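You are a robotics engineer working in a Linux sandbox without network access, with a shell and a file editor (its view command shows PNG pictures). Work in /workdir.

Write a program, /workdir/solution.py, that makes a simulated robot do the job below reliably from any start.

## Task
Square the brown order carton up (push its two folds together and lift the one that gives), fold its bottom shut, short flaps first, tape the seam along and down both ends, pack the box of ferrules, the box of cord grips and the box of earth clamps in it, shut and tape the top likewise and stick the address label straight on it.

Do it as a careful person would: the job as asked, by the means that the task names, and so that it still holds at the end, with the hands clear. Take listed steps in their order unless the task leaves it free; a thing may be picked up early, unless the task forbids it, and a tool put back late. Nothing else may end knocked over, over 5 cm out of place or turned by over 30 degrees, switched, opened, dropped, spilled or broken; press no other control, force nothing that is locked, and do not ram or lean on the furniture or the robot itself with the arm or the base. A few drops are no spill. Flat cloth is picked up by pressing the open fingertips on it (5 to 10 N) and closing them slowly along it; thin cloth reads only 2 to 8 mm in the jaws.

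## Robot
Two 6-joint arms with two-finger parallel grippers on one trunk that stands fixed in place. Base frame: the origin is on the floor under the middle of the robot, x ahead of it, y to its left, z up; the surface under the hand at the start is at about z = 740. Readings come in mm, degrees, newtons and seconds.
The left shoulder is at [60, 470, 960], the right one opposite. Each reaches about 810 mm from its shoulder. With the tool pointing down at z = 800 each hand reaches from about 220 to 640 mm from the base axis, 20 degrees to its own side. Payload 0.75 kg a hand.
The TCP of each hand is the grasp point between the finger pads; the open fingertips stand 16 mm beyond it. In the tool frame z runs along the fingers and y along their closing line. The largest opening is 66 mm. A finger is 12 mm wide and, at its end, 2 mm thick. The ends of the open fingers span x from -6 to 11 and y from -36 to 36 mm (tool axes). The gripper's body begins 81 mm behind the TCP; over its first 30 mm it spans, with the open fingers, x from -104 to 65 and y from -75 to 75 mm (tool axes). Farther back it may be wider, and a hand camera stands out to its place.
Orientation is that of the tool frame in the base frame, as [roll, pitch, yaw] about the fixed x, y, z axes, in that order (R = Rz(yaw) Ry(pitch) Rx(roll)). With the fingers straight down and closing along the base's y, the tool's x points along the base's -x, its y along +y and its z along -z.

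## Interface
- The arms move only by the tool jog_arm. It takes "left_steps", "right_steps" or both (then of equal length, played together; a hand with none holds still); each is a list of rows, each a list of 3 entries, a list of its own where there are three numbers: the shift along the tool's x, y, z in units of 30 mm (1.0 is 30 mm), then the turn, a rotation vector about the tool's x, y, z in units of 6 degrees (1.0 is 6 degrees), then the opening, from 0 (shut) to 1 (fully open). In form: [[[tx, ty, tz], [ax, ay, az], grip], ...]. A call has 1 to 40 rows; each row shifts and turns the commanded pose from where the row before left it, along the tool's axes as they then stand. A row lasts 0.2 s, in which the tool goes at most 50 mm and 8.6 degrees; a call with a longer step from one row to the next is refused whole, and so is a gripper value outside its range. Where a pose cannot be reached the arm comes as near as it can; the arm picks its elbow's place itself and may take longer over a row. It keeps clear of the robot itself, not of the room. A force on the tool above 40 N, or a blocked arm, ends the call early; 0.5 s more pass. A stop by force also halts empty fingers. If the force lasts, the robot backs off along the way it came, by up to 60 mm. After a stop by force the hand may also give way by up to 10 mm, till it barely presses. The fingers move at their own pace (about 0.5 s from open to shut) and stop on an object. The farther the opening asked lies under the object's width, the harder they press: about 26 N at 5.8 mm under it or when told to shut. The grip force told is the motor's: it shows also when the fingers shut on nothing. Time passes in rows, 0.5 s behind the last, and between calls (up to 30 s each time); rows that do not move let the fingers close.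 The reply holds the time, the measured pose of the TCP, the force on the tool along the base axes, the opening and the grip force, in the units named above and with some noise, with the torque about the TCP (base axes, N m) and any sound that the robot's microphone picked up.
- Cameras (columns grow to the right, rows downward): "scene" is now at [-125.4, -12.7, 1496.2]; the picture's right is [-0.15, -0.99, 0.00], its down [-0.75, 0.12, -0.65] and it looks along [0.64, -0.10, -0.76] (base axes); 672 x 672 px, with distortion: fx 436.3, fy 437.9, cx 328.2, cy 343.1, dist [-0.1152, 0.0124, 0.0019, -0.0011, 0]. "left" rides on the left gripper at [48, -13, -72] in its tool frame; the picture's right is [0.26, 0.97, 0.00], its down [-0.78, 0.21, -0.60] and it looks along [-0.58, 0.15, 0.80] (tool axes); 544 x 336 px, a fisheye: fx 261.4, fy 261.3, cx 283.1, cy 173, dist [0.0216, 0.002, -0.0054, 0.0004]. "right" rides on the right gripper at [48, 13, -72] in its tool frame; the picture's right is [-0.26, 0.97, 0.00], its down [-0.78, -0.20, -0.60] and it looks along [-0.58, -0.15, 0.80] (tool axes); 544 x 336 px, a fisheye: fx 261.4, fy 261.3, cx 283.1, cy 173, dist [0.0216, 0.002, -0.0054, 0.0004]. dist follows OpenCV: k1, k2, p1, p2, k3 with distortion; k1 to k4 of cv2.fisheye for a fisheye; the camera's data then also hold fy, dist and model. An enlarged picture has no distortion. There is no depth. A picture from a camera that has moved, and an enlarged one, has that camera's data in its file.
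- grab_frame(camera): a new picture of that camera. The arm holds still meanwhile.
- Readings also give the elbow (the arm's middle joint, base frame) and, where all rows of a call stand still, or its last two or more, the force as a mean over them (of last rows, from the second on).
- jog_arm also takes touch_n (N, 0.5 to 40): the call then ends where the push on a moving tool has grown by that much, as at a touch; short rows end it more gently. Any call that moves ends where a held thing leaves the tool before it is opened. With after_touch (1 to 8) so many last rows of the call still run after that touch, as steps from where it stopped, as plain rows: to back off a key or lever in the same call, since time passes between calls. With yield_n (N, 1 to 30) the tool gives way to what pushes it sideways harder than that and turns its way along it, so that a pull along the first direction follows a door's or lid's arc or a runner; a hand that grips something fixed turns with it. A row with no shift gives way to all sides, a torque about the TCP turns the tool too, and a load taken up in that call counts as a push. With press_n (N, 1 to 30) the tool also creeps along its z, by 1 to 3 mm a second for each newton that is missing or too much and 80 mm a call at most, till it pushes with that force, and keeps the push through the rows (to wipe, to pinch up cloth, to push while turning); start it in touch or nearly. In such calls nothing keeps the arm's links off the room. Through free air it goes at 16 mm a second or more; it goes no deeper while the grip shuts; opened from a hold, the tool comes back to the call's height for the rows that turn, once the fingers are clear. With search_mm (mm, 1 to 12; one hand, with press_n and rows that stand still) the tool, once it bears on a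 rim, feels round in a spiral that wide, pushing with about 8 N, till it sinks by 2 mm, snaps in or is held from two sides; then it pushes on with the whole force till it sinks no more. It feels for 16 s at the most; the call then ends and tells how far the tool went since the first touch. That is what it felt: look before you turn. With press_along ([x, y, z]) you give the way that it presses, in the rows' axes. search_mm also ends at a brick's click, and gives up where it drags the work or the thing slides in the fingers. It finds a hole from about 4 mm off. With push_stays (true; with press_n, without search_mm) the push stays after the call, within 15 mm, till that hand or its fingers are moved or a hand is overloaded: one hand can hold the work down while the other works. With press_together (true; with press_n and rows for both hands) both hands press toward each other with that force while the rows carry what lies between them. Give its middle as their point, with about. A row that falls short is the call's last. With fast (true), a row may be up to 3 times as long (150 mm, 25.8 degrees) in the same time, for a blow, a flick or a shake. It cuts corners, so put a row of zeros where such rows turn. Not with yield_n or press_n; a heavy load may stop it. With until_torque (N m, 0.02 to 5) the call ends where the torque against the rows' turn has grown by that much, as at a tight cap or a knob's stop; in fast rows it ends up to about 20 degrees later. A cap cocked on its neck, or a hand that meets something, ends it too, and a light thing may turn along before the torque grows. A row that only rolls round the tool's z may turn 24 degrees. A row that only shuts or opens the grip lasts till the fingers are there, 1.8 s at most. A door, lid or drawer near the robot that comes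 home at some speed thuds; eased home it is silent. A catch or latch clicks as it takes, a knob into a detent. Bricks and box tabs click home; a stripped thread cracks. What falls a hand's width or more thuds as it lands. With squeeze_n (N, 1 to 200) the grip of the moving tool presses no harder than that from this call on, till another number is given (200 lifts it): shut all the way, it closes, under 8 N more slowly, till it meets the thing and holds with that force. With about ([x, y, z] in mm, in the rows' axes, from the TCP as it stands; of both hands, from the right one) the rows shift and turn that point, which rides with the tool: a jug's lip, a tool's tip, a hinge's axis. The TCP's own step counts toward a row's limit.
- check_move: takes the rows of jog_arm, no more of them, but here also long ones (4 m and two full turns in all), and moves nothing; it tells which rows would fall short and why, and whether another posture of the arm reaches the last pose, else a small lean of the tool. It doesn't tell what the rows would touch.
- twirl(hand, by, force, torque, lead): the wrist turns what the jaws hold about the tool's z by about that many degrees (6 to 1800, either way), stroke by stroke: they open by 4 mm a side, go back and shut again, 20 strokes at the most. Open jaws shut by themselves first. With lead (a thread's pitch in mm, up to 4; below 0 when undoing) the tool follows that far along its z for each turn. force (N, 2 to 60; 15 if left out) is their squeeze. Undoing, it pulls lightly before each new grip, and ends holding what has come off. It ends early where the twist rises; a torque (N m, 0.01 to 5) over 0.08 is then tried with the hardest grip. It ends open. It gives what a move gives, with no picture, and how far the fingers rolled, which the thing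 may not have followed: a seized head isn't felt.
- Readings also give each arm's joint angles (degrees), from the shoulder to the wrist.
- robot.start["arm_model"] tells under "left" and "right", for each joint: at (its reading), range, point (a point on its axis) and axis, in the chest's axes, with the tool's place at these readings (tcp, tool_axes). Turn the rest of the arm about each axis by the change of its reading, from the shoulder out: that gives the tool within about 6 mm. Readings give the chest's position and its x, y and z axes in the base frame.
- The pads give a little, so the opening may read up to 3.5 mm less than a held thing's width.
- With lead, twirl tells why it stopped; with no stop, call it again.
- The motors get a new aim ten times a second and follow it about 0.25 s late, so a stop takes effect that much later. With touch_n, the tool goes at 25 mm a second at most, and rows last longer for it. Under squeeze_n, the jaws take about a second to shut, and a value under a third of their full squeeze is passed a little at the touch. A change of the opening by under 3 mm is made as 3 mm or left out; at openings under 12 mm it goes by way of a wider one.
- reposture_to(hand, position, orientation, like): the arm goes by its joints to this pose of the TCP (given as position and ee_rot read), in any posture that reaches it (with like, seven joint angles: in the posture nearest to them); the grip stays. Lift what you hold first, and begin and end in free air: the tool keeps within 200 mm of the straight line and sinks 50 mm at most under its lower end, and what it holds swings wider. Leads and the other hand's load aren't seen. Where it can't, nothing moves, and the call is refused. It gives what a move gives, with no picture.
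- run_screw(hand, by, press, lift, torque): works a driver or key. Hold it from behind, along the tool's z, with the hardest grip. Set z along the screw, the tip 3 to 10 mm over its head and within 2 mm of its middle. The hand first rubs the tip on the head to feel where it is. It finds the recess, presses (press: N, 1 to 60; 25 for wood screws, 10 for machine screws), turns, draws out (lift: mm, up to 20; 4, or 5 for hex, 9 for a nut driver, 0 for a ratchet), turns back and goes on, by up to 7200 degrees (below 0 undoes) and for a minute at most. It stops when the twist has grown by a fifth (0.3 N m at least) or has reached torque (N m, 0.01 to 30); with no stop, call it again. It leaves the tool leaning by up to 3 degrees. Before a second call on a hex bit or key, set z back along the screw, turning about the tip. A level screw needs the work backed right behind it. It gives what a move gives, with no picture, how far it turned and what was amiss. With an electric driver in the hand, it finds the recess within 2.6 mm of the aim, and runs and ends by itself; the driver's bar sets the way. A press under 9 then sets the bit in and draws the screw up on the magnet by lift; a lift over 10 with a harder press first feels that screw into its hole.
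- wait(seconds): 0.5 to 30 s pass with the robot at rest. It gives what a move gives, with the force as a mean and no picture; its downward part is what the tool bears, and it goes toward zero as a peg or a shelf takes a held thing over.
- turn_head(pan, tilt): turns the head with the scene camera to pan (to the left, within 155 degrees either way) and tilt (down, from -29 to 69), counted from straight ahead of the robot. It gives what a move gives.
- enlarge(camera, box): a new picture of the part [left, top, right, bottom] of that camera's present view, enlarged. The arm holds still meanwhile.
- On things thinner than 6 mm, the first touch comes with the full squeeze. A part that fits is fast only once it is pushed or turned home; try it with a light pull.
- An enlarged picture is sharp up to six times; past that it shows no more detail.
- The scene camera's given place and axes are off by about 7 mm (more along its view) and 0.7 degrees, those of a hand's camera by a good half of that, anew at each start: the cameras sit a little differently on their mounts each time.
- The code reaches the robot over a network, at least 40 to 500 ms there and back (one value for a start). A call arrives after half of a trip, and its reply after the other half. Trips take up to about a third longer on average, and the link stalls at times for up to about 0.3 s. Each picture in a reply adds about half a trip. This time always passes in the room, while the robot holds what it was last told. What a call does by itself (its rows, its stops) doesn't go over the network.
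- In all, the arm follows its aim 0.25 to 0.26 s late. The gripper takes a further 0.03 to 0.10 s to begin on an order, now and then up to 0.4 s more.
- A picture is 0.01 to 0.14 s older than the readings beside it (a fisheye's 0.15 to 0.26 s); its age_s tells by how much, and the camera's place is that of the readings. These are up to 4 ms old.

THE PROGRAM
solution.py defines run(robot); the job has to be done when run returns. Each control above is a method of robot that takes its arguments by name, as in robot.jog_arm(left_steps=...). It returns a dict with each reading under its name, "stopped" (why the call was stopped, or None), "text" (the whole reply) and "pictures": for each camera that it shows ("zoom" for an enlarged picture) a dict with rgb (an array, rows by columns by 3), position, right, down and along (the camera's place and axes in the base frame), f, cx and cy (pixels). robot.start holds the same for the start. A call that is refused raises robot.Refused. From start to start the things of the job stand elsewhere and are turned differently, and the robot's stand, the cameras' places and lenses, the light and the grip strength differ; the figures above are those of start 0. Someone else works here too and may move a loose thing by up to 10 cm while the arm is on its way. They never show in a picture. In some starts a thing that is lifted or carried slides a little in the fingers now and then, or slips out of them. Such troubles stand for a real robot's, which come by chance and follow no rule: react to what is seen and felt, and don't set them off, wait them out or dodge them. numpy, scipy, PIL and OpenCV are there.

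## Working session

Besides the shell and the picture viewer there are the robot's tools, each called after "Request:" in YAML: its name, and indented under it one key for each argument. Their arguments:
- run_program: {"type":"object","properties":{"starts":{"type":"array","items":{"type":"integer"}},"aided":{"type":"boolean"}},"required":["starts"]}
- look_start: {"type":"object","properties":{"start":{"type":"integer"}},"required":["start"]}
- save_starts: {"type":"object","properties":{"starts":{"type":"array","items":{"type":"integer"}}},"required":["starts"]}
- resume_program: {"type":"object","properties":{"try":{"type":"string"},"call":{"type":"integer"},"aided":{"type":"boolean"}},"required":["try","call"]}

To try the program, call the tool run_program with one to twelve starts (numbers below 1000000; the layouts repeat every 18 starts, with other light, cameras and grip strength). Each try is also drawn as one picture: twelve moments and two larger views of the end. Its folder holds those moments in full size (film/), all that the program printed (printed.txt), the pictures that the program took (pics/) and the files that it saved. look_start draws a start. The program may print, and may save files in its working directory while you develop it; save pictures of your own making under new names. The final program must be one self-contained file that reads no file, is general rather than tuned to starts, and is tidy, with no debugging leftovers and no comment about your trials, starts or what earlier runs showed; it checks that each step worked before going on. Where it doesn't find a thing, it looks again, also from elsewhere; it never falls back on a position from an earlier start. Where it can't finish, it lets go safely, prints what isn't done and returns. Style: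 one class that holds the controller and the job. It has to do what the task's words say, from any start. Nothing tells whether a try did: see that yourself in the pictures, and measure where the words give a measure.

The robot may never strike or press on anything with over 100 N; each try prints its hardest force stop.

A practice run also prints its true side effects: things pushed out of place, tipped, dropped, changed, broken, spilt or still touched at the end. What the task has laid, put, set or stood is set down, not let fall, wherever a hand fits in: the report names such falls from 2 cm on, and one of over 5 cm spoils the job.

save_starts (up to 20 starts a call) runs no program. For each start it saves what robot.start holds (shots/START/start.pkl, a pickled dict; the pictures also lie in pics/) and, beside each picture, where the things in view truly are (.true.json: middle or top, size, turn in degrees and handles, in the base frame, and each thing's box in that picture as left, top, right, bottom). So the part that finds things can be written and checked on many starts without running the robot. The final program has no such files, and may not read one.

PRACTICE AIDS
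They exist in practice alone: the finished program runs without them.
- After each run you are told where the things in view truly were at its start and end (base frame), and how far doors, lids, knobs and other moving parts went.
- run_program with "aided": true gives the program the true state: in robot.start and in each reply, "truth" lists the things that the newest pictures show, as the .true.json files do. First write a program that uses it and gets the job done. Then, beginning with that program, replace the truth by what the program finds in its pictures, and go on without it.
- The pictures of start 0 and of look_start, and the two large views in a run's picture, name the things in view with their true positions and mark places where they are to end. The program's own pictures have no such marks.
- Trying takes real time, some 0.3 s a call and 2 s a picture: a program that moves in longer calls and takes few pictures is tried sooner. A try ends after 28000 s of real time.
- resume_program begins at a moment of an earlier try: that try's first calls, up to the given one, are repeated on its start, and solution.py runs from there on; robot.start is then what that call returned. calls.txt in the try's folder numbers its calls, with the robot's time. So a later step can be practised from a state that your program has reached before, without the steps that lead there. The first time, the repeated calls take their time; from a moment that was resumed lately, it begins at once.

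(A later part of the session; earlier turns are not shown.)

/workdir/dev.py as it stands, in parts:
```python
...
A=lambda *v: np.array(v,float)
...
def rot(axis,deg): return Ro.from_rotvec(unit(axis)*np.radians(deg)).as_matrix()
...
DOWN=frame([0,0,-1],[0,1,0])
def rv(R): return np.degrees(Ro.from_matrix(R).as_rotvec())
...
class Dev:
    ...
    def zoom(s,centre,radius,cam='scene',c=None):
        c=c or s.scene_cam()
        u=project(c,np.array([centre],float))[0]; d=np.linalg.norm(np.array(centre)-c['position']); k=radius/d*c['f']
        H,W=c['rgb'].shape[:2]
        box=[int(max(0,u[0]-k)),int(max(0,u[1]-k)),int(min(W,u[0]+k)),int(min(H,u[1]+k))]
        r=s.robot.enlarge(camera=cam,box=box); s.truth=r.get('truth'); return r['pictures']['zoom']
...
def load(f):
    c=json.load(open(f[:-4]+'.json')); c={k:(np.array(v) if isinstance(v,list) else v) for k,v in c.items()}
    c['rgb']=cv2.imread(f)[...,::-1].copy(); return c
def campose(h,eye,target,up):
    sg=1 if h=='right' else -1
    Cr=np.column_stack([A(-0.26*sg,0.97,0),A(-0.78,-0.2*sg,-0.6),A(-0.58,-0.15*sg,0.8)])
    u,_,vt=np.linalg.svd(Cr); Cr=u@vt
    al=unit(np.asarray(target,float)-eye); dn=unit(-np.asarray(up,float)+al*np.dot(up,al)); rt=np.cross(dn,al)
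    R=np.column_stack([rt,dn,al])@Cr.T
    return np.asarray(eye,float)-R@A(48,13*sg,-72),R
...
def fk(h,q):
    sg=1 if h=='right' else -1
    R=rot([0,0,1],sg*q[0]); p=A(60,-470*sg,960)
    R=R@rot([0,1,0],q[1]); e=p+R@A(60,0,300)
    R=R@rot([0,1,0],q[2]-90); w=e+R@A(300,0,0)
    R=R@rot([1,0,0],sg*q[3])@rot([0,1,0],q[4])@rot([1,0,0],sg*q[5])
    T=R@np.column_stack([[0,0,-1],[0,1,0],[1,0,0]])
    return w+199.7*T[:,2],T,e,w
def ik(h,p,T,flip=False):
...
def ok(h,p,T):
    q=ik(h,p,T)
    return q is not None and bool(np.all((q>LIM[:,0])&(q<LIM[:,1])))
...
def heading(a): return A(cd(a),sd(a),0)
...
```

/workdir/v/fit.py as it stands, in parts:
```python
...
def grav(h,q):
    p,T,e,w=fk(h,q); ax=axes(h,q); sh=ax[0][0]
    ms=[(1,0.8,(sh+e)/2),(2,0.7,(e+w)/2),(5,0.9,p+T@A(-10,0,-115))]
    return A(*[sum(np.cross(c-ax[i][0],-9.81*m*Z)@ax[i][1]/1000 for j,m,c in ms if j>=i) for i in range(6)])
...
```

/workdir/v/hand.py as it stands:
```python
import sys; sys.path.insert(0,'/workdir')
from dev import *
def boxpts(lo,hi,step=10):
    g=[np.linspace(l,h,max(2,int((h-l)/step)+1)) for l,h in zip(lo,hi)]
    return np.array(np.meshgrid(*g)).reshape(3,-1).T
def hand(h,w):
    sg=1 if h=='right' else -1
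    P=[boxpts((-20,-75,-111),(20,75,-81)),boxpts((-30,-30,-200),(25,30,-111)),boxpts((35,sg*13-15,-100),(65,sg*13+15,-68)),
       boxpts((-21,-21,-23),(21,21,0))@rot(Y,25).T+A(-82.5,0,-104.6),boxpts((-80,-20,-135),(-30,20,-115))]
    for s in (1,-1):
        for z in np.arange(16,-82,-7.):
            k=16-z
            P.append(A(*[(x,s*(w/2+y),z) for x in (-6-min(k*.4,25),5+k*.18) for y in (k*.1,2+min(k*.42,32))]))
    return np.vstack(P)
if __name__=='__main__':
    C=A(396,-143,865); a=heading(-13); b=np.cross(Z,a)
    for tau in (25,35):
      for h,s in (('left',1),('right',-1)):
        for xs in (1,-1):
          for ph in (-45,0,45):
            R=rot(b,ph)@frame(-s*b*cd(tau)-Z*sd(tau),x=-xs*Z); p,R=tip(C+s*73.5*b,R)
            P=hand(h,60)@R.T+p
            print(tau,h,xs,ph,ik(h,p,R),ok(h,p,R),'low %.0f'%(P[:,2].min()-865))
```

View /workdir/v/m.png

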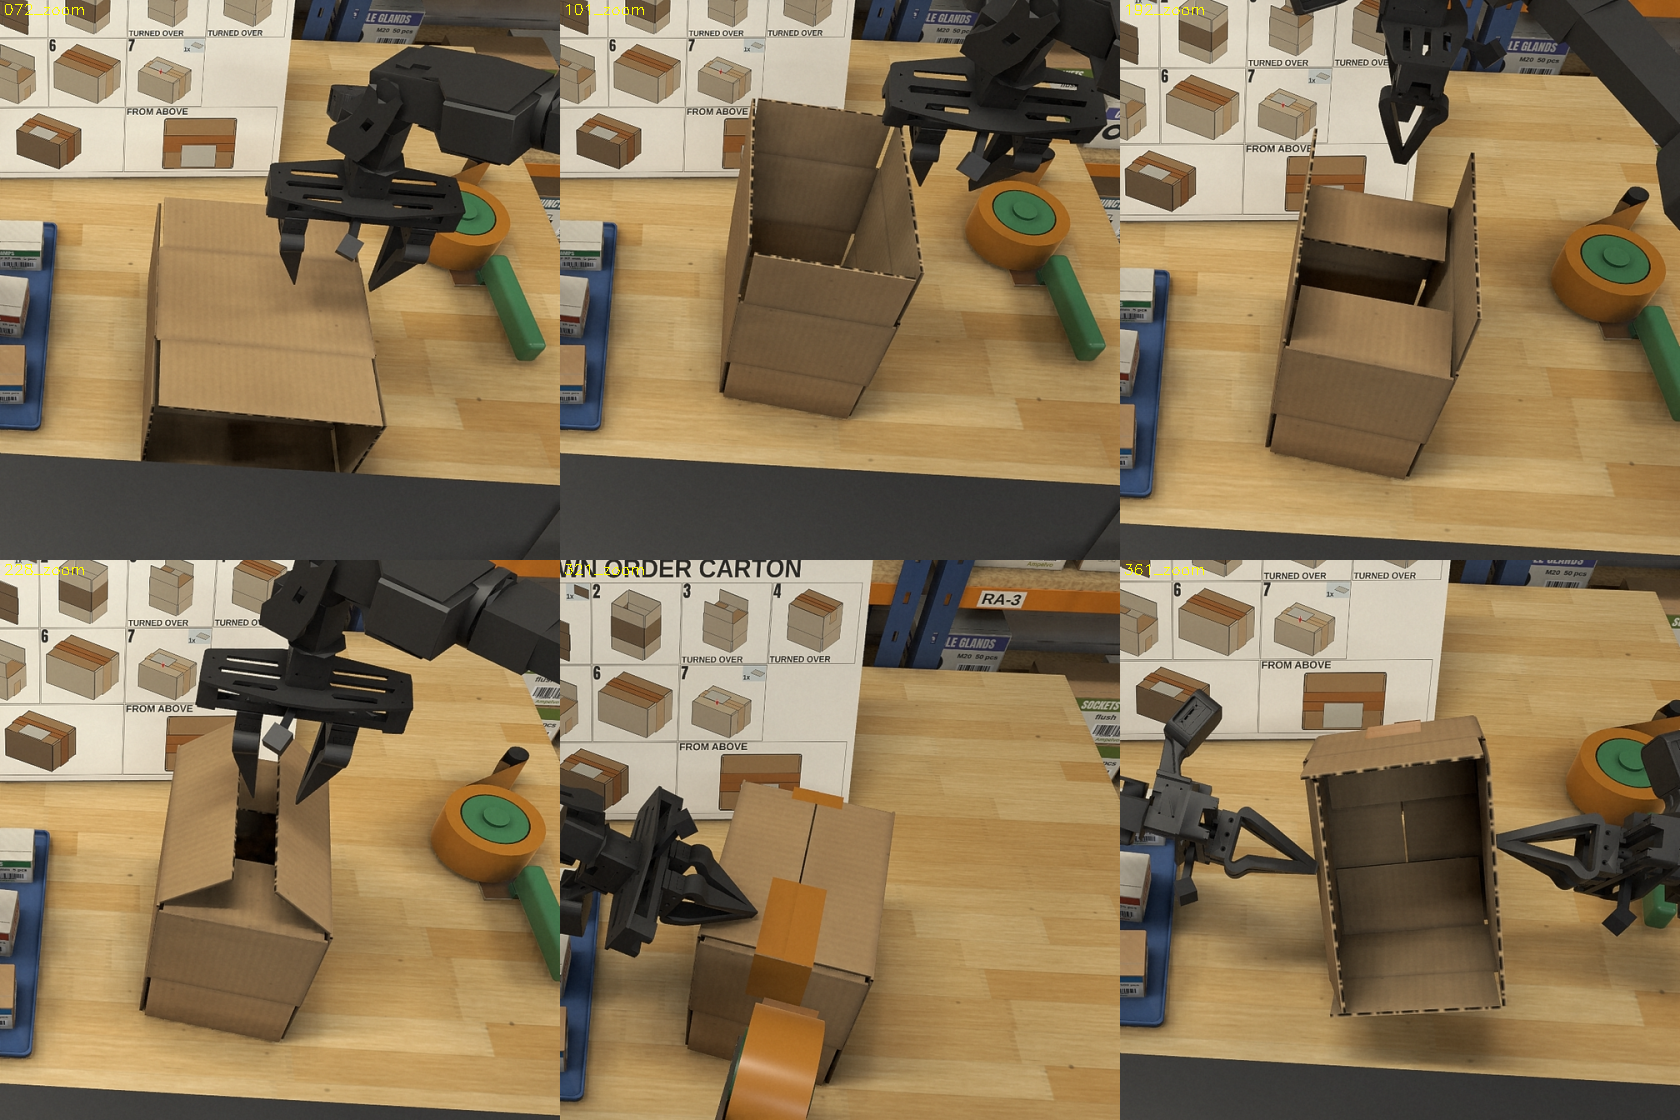

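```bash
cd /workdir; cat > v/f.py <<'E'
import sys; sys.path.insert(0,'/workdir'); sys.path.insert(0,'/workdir/v')
from fit import grav
from dev import *
np.set_printoptions(precision=2)
for st in (0,3,10):
    D=pickle.load(open(f'runs/077_start{st}/cal.pkl','rb'))
    for h in ('left','right'):
        L=[x for x in D['hand'] if x[0]==h]; q=A(*[x[2] for x in L]); qc=A(*[x[3] for x in L]); g=A(*[grav(h,x) for x in qc])
        e=(q-qc)[1:]; dq=np.diff(qc,axis=0); g=g[1:]; o=[]
        for j in range(6):
            m=abs(dq[:,j])>4; M=np.c_[np.ones(m.sum()),np.sign(dq[m,j]),g[m,j],np.sign(dq[m,j])*abs(g[m,j])][:,:(4 if j in(1,2) else 3 if j else 2)]; c=np.linalg.lstsq(M,e[m,j],rcond=None)[0]
            o.append(f"{c} {np.std(e[m,j]-M@c):.2f}")
        print(st,h[0],' | '.join(o))
print(g.mean(0),g.std(0))
E
python3 v/f.py; python3 - <<'E'
import json
for s in (4,15,13,0):
    print(s,[(x['name'],x.get('centre',x.get('top')),x.get('size'),x.get('yaw')) for x in (lambda t:t['things'] if isinstance(t,dict) else t)(json.load(open(f'/workdir/shots/{s}/pics/000_scene.true.json'))) if 'flap' not in x['name'] and 'wall' not in x['name']])
E
```

```text
0 l [ 0.02 -0.03] 0.13 | [-0.64 -0.28  0.17 -0.06] 0.16 | [ 0.78 -0.13 -0.28 -0.05] 0.29 | [ 0.28 -0.02  0.07] 0.42 | [ 0.04 -0.04  0.09] 0.24 | [-0.17 -0.29  1.36] 0.37
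0 r [ 0.01 -0.05] 0.15 | [-0.63 -0.68  0.14 -0.01] 0.15 | [ 1.08 -1.5  -0.27  0.35] 0.23 | [-0.28  0.03 -0.27] 0.41 | [-0.03 -0.22  0.22] 0.31 | [ 0.13 -0.12 -4.52] 0.38
3 l [-0.02 -0.14] 0.10 | [-1.04 -0.51  0.2  -0.02] 0.18 | [-0.04 -0.89 -0.    0.18] 0.36 | [ 0.16 -0.04  0.55] 0.28 | [ 0.1  -0.08  0.09] 0.25 | [-0.2  -0.24  3.38] 0.25
3 r [-0.07 -0.04] 0.18 | [-0.83 -0.69  0.16 -0.02] 0.19 | [ 2.31 -1.88 -0.63  0.45] 0.25 | [ 0.44 -0.06 -0.34] 0.35 | [ 0.04 -0.13  0.64] 0.20 | [-0.23 -0.21 -1.48] 0.45
10 l [ 0.01 -0.08] 0.13 | [-0.35 -0.43  0.22 -0.06] 0.19 | [-0.14  0.17  0.14 -0.19] 0.22 | [-1.09 -0.22  0.21] 0.28 | [ 0.06 -0.23  0.27] 0.35 | [ 0.49 -0.19 -2.88] 0.29
10 r [ 0.04 -0.05] 0.12 | [-0.8  -0.7   0.17 -0.01] 0.15 | [ 0.26 -1.07 -0.05  0.22] 0.15 | [0.04 0.01 0.13] 0.36 | [ 0.01 -0.2  -0.09] 0.20 | [ 0.04 -0.21 -1.39] 0.33
[ 0.    6.36  3.28 -0.06 -0.1   0.01] [0.   1.79 0.32 0.23 0.22 0.02]
4 [('box of ferrules', [399.0, 15.0, 765.0], [100.0, 50.0, 42.0], -87.0), ('brown order carton inside', [464.0, -184.0, 813.0], [188.0, 128.0], -88.0), ('box of cord grips', [491.0, 15.0, 766.0], [85.0, 55.0, 45.0], -94.0), ('box of earth clamps', [583.0, 15.0, 764.0], [110.0, 48.0, 40.0], -88.0), ('address label', [609.0, 164.0, 815.0], [64.0, 100.0, 0.0], -86.0), ('order tray', [491.0, 15.0, 745.0], [140.0, 290.0, 11.0], -90.0), ('carton leaflet', [787.0, -183.0, 873.0], [420.0, 193.0, 265.0], -80.0), ('green tape gun', [590.0, -551.0, 769.0], [307.0, 125.0, 58.0], 3.0)]
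15 [('box of ferrules', [364.0, 35.0, 765.0], [100.0, 50.0, 42.0], 1.0), ('brown order carton inside', [474.0, -144.0, 813.0], [188.0, 128.0], -102.0), ('box of cord grips', [367.0, 127.0, 766.0], [85.0, 55.0, 45.0], -6.0), ('box of earth clamps', [371.0, 218.0, 764.0], [110.0, 48.0, 40.0], 0.0), ('address label', [555.0, 250.0, 815.0], [64.0, 100.0, 0.0], -101.0), ('order tray', [367.0, 127.0, 745.0], [140.0, 290.0, 11.0], -2.0), ('label feeder', [587.0, 243.0, 777.0], [120.0, 118.0, 75.0], -101.0), ('green tape gun', [446.0, -512.0, 769.0], [307.0, 125.0, 58.0], 7.0)]
13 [('brown order carton', [391.0, -241.0, 742.0], [200.0, 111.0, 4.0], -111.0), ('box of ferrules', [285.0, -22.0, 765.0], [100.0, 50.0, 42.0], -88.0), ('brown order carton inside', [345.0, -223.0, 813.0], [188.0, 128.0], -111.0), ('box of cord grips', [377.0, -23.0, 766.0], [85.0, 55.0, 45.0], -95.0), ('box of earth clamps', [469.0, -24.0, 764.0], [110.0, 48.0, 40.0], -89.0), ('address label', [437.0, 147.0, 815.0], [64.0, 100.0, 0.0], -96.0), ('order tray', [377.0, -23.0, 745.0], [140.0, 290.0, 11.0], -91.0), ('label feeder', [470.0, 143.0, 777.0], [120.0, 118.0, 75.0], -96.0)]
0 [('brown order carton', [408.0, -176.0, 742.0], [200.0, 111.0, 4.0], -93.0), ('box of ferrules', [296.0, 17.0, 765.0], [100.0, 50.0, 42.0], -86.0), ('brown order carton inside', [358.0, -173.0, 813.0], [188.0, 128.0], -93.0), ('box of cord grips', [388.0, 19.0, 766.0], [85.0, 55.0, 45.0], -93.0), ('box of earth clamps', [480.0, 20.0, 764.0], [110.0, 48.0, 40.0], -87.0), ('address label', [476.0, 187.0, 815.0], [64.0, 100.0, 0.0], -93.0), ('order tray', [388.0, 19.0, 745.0], [140.0, 290.0, 11.0], -89.0), ('label feeder', [509.0, 185.0, 777.0], [120.0, 118.0, 75.0], -93.0), ('green tape gun', [485.0, -535.0, 769.0], [307.0, 125.0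, 58.0], 3.0), ('carton leaflet', [693.0, -194.0, 873.0], [420.0, 193.0, 265.0], -95.0)]
```

```bash
cd /workdir; python3 - <<'E'
import json,glob
S={}
for s in range(18):
    t=json.load(open(f'/workdir/shots/{s}/pics/000_scene.true.json')); t=t['things'] if isinstance(t,dict) else t
    for x in t: S.setdefault(x['name'],x)
    print(s,[(x['name'][:9],x.get('centre'),x.get('yaw')) for x in t if x['name'] in('address label','label feeder','carton leaflet') or 'shirt' in x['name']])
for k,v in S.items():
    if 'flap' not in k and 'wall' not in k: print(v)
E
python3 - <<'E'
import sys; sys.path.insert(0,'/workdir')
from dev import *
import glob
fs=sorted(glob.glob('/workdir/runs/077_start0/pics/*zoom.png'))
a=cv2.imread(fs[8]); b=cv2.imread(fs[6]); c=cv2.imread(sorted(glob.glob('/workdir/runs/067_start3/pics/*zoom.png'))[-1])
cv2.imwrite('/workdir/v/m.png',np.hstack([a,cv2.resize(c[:336,:336],(672,672),interpolation=cv2.INTER_CUBIC)]))
E
```

```text
0 [('address l', [476.0, 187.0, 815.0], -93.0), ('label fee', [509.0, 185.0, 777.0], -93.0), ('carton le', [693.0, -194.0, 873.0], -95.0)]
1 [('address l', [519.0, 340.0, 815.0], -106.0)]
2 [('address l', [511.0, 276.0, 815.0], -90.0), ('label fee', [544.0, 277.0, 777.0], -90.0)]
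3 [('address l', [470.0, 266.0, 815.0], -87.0), ('label fee', [503.0, 268.0, 777.0], -87.0)]
4 [('address l', [609.0, 164.0, 815.0], -86.0), ('carton le', [787.0, -183.0, 873.0], -80.0)]
5 [('address l', [459.0, 330.0, 815.0], -90.0), ('label fee', [492.0, 330.0, 777.0], -90.0)]
6 [('address l', [454.0, 275.0, 815.0], -91.0), ('label fee', [487.0, 274.0, 777.0], -91.0)]
7 [('address l', [477.0, 228.0, 815.0], -87.0), ('label fee', [510.0, 230.0, 777.0], -87.0)]
8 [('address l', [542.0, 338.0, 815.0], -90.0), ('label fee', [575.0, 338.0, 777.0], -90.0), ('orange wo', [623.0, 569.0, 780.0], None)]
9 [('address l', [495.0, 262.0, 815.0], -91.0), ('label fee', [528.0, 262.0, 777.0], -91.0)]
10 [('address l', [509.0, 208.0, 815.0], -97.0), ('orange wo', [573.0, 469.0, 780.0], None), ('carton le', [750.0, -195.0, 873.0], -96.0)]
11 [('address l', [508.0, 385.0, 815.0], -93.0), ('label fee', [541.0, 383.0, 777.0], -93.0)]
12 [('address l', [511.0, 224.0, 815.0], -59.0), ('label fee', [540.0, 241.0, 777.0], -59.0)]
13 [('address l', [437.0, 147.0, 815.0], -96.0), ('label fee', [470.0, 143.0, 777.0], -96.0)]
14 [('address l', [466.0, 345.0, 815.0], -100.0), ('label fee', [499.0, 339.0, 777.0], -100.0)]
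15 [('address l', [555.0, 250.0, 815.0], -101.0), ('label fee', [587.0, 243.0, 777.0], -101.0)]
16 [('address l', [464.0, 170.0, 815.0], -75.0)]
17 [('address l', [536.0, 334.0, 815.0], -87.0), ('label fee', [569.0, 336.0, 777.0], -87.0)]
{'name': 'brown order carton', 'centre': [408.0, -176.0, 742.0], 'size': [200.0, 111.0, 4.0], 'yaw': -93.0, 'tilt': 0, 'foot_top_z': [740.0, 743.0]}
{'name': 'box of ferrules', 'centre': [296.0, 17.0, 765.0], 'size': [100.0, 50.0, 42.0], 'yaw': -86.0, 'tilt': 0, 'foot_top_z': [744.0, 786.0], 'box': [252, 406, 310, 450]}
{'name': 'brown order carton inside', 'top': [358.0, -173.0, 813.0], 'size': [188.0, 128.0], 'yaw': -93.0}
{'name': 'box of cord grips', 'centre': [388.0, 19.0, 766.0], 'size': [85.0, 55.0, 45.0], 'yaw': -93.0, 'tilt': 0, 'foot_top_z': [744.0, 789.0], 'box': [253, 368, 298, 407]}
{'name': 'box of earth clamps', 'centre': [480.0, 20.0, 764.0], 'size': [110.0, 48.0, 40.0], 'yaw': -87.0, 'tilt': 0, 'foot_top_z': [744.0, 784.0], 'box': [244, 335, 299, 371]}
{'name': 'address label', 'centre': [476.0, 187.0, 815.0], 'size': [64.0, 100.0, 0.0], 'yaw': -93.0, 'tilt': 0, 'foot_top_z': [814.0, 816.0], 'box': [169, 329, 205, 369]}
{'name': 'order tray', 'centre': [388.0, 19.0, 745.0], 'size': [140.0, 290.0, 11.0], 'yaw': -89.0, 'tilt': 0, 'foot_top_z': [740.0, 751.0], 'box': [240, 335, 321, 464]}
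{'name': 'label feeder', 'centre': [509.0, 185.0, 777.0], 'size': [120.0, 118.0, 75.0], 'yaw': -93.0, 'tilt': 0, 'foot_top_z': [740.0, 815.0], 'box': [159, 315, 226, 379]}
{'name': 'green tape gun', 'centre': [485.0, -535.0, 769.0], 'size': [307.0, 125.0, 58.0], 'yaw': 3.0, 'tilt': 0, 'foot_top_z': [740.0, 798.0], 'handles': [[392.0, -556.0, 769.0]], 'box': [475, 266, 557, 375]}
{'name': 'carton leaflet', 'centre': [693.0, -194.0, 873.0], 'size': [420.0, 193.0, 265.0], 'yaw': -95.0, 'tilt': 0, 'foot_top_z': [740.0, 1005.0], 'box': [255, 175, 447, 315]}
{'name': 'orange work t-shirt', 'centre': [623.0, 569.0, 780.0], 'corners': [[490.0, 645.0, 753.0], [544.0, 438.0, 747.0], [736.0, 515.0, 746.0], [685.0, 652.0, 794.0]], 'top_z': 861.0, 'own_corners': [[501.0, 572.0, 742.0], [632.0, 581.0, 742.0], [525.0, 456.0, 749.0], [538.0, 633.0, 741.0]], 'lies_open': 0.14, 'neck': [738.0, 543.0, 745.0], 'box': [99, 179, 196, 271]}
```

View /workdir/v/m.png

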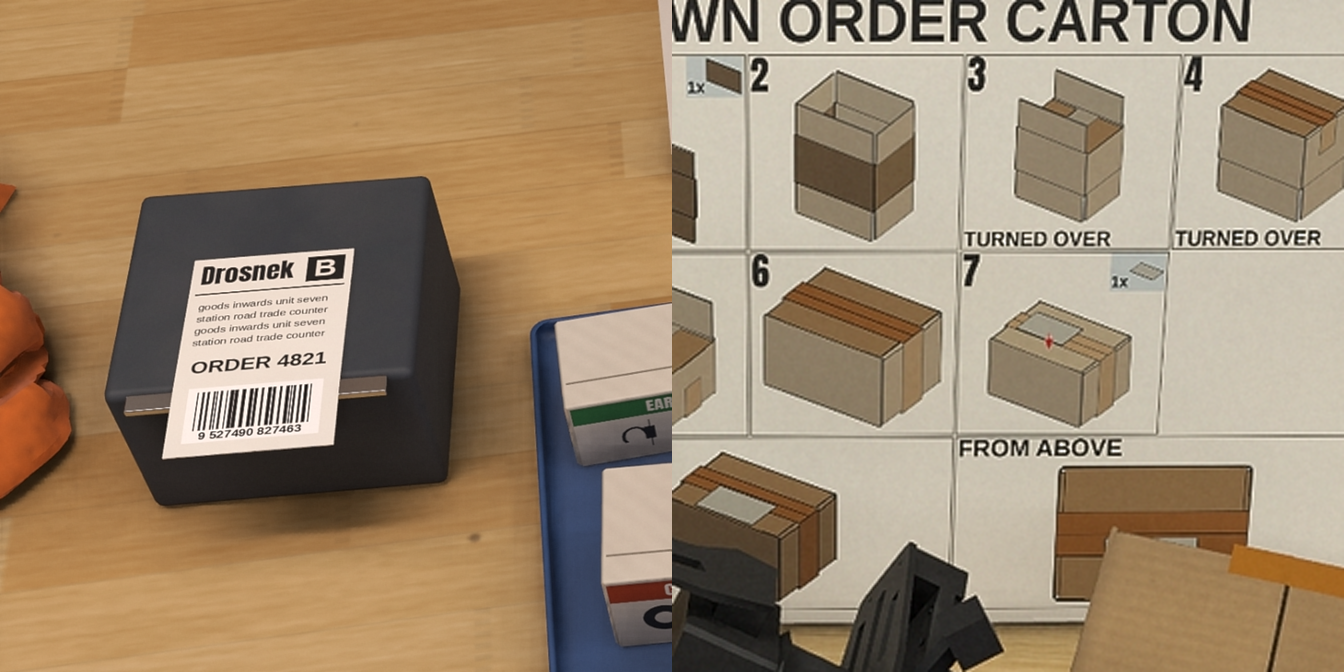

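```bash
cd /workdir
cat > v/views.py <<'E'
import sys; sys.path.insert(0,'/workdir'); sys.path.insert(0,'/workdir/v')
from dev import *
from hand import hand
import itertools
rng=np.random.default_rng(1); h='left'; H=hand(h,66); C=[]
Cr=np.column_stack([A(0.26,0.97,0),A(-0.78,0.2,-0.6),A(-0.58,0.15,0.8)])
def cam(q,v):
    p,R,_,_=fk(h,q+v[:6]); return np.r_[p+R@(A(48,-13,-72)+v[6:9])],R@Ro.from_rotvec(np.radians(v[9:12])).as_matrix()
while len(C)<700:
    eye=A(rng.uniform(230,500),rng.uniform(-120,380),rng.uniform(940,1040))
    al=rot(Z,rng.uniform(0,360))@rot(X,rng.uniform(0,38))@-Z; tg=eye+al*(740-eye[2])/al[2]
    if not(350<tg[0]<500 and -200<tg[1]<330): continue
    p,R=campose(h,eye,tg,heading(rng.uniform(0,360)))
    if not ok(h,p,R): continue
    q=ik(h,p,R).round()
    if q[4]<22 or abs(q[3])>80 or q[2]<45 or abs(q[5])>120 or q[4]>110: continue
    P=H@R.T+p
    if P[:,2].min()<890 or P[:,0].max()>560 or P[:,0].min()<150: continue
    p0,R0=cam(q,np.zeros(12)); J=np.zeros((6,12))
    for i in range(12):
        v=np.zeros(12); v[i]=.01; p1,R1=cam(q,v); J[:,i]=np.r_[(p1-p0)/1.2,rv(R1@R0.T)/A(.2,.2,.1)]/.01
    C.append((q,J.T@J))
I0=np.diag(1/np.r_[[3]*6,1,1,1.5,.3,.3,.3]**2); S=list(range(8))
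for it in range(4):
    for k in range(8):
        I=I0+sum(C[j][1] for i,j in enumerate(S) if i!=k); S[k]=int(np.argmax([np.linalg.slogdet(I+c[1])[1]-(9 if j in S[:k]+S[k+1:] else 0) for j,c in enumerate(C)]))
Q=[C[j][0] for j in S]; park=ik(h,A(300,470,1076),DOWN); print(park)
d=lambda a,b:np.max(abs(a-b)/A(4,4,5,7,7,7))
o=min(itertools.permutations(range(8)),key=lambda o:sum(d(a,b) for a,b in zip([park]+[Q[i] for i in o],[Q[i] for i in o]+[park])))
Q=[Q[i] for i in o]; print([tuple(map(int,q)) for q in Q]); print(np.sqrt(np.diag(np.linalg.inv(I0+sum(C[j][1] for j in S)))).round(2).tolist())
for a,b in zip([park]+Q,Q+[park]):
    P=np.vstack([H@fk(h,a+(b-a)*t)[1].T+fk(h,a+(b-a)*t)[0] for t in np.linspace(0,1,20)]); print(fk(h,b)[0],round(d(a,b)),P.min(0),P.max(0))
E
python3 v/views.py
```

```text
[ -0.  -22.5 109.6  -0.   93.   -0. ]
[(67, 23, 100, -68, 33, -59), (75, 27, 91, -59, 78, -117), (52, 48, 54, -46, 109, -114), (69, 53, 48, -53, 106, -76), (43, 45, 60, 60, 75, 27), (40, 36, 60, 10, 95, 103), (10, 12, 114, 65, 57, 88), (-5, 20, 102, 58, 85, 70)]
[0.05, 0.09, 0.11, 0.06, 0.05, 0.3, 0.45, 0.45, 0.49, 0.06, 0.06, 0.29]
[364.7  10.2 923.9] 17 [200.5 -35.9 896.8] [ 499.2  545.  1276. ]
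[336.6  84.5 950.9] 8 [154.  -35.9 896.8] [ 387.4  140.4 1092.2]
[453.7 186.7 939. ] 7 [154.  -20.  903.6] [ 494.3  221.3 1092.6]
[380.2  63.6 932.5] 5 [230.1 -92.2 893. ] [ 494.3  221.3 1085.8]
[362.4 -40.4 945.5] 16 [230.1 -92.2 828. ] [ 517.3  124.7 1085.2]
[409.7 131.5 943.1] 11 [339.5 -76.9 906.7] [ 519.7  241.4 1146.2]
[437.6 249.3 943.4] 11 [350.7  61.6 914.5] [ 521.4  432.5 1146.2]
[445.6 334.4 963.8] 4 [350.7 222.6 919.4] [ 536.8  522.4 1091.9]
[ 300.  470. 1076.] 11 [235.  317.1 921. ] [ 536.8  545.  1276. ]
```

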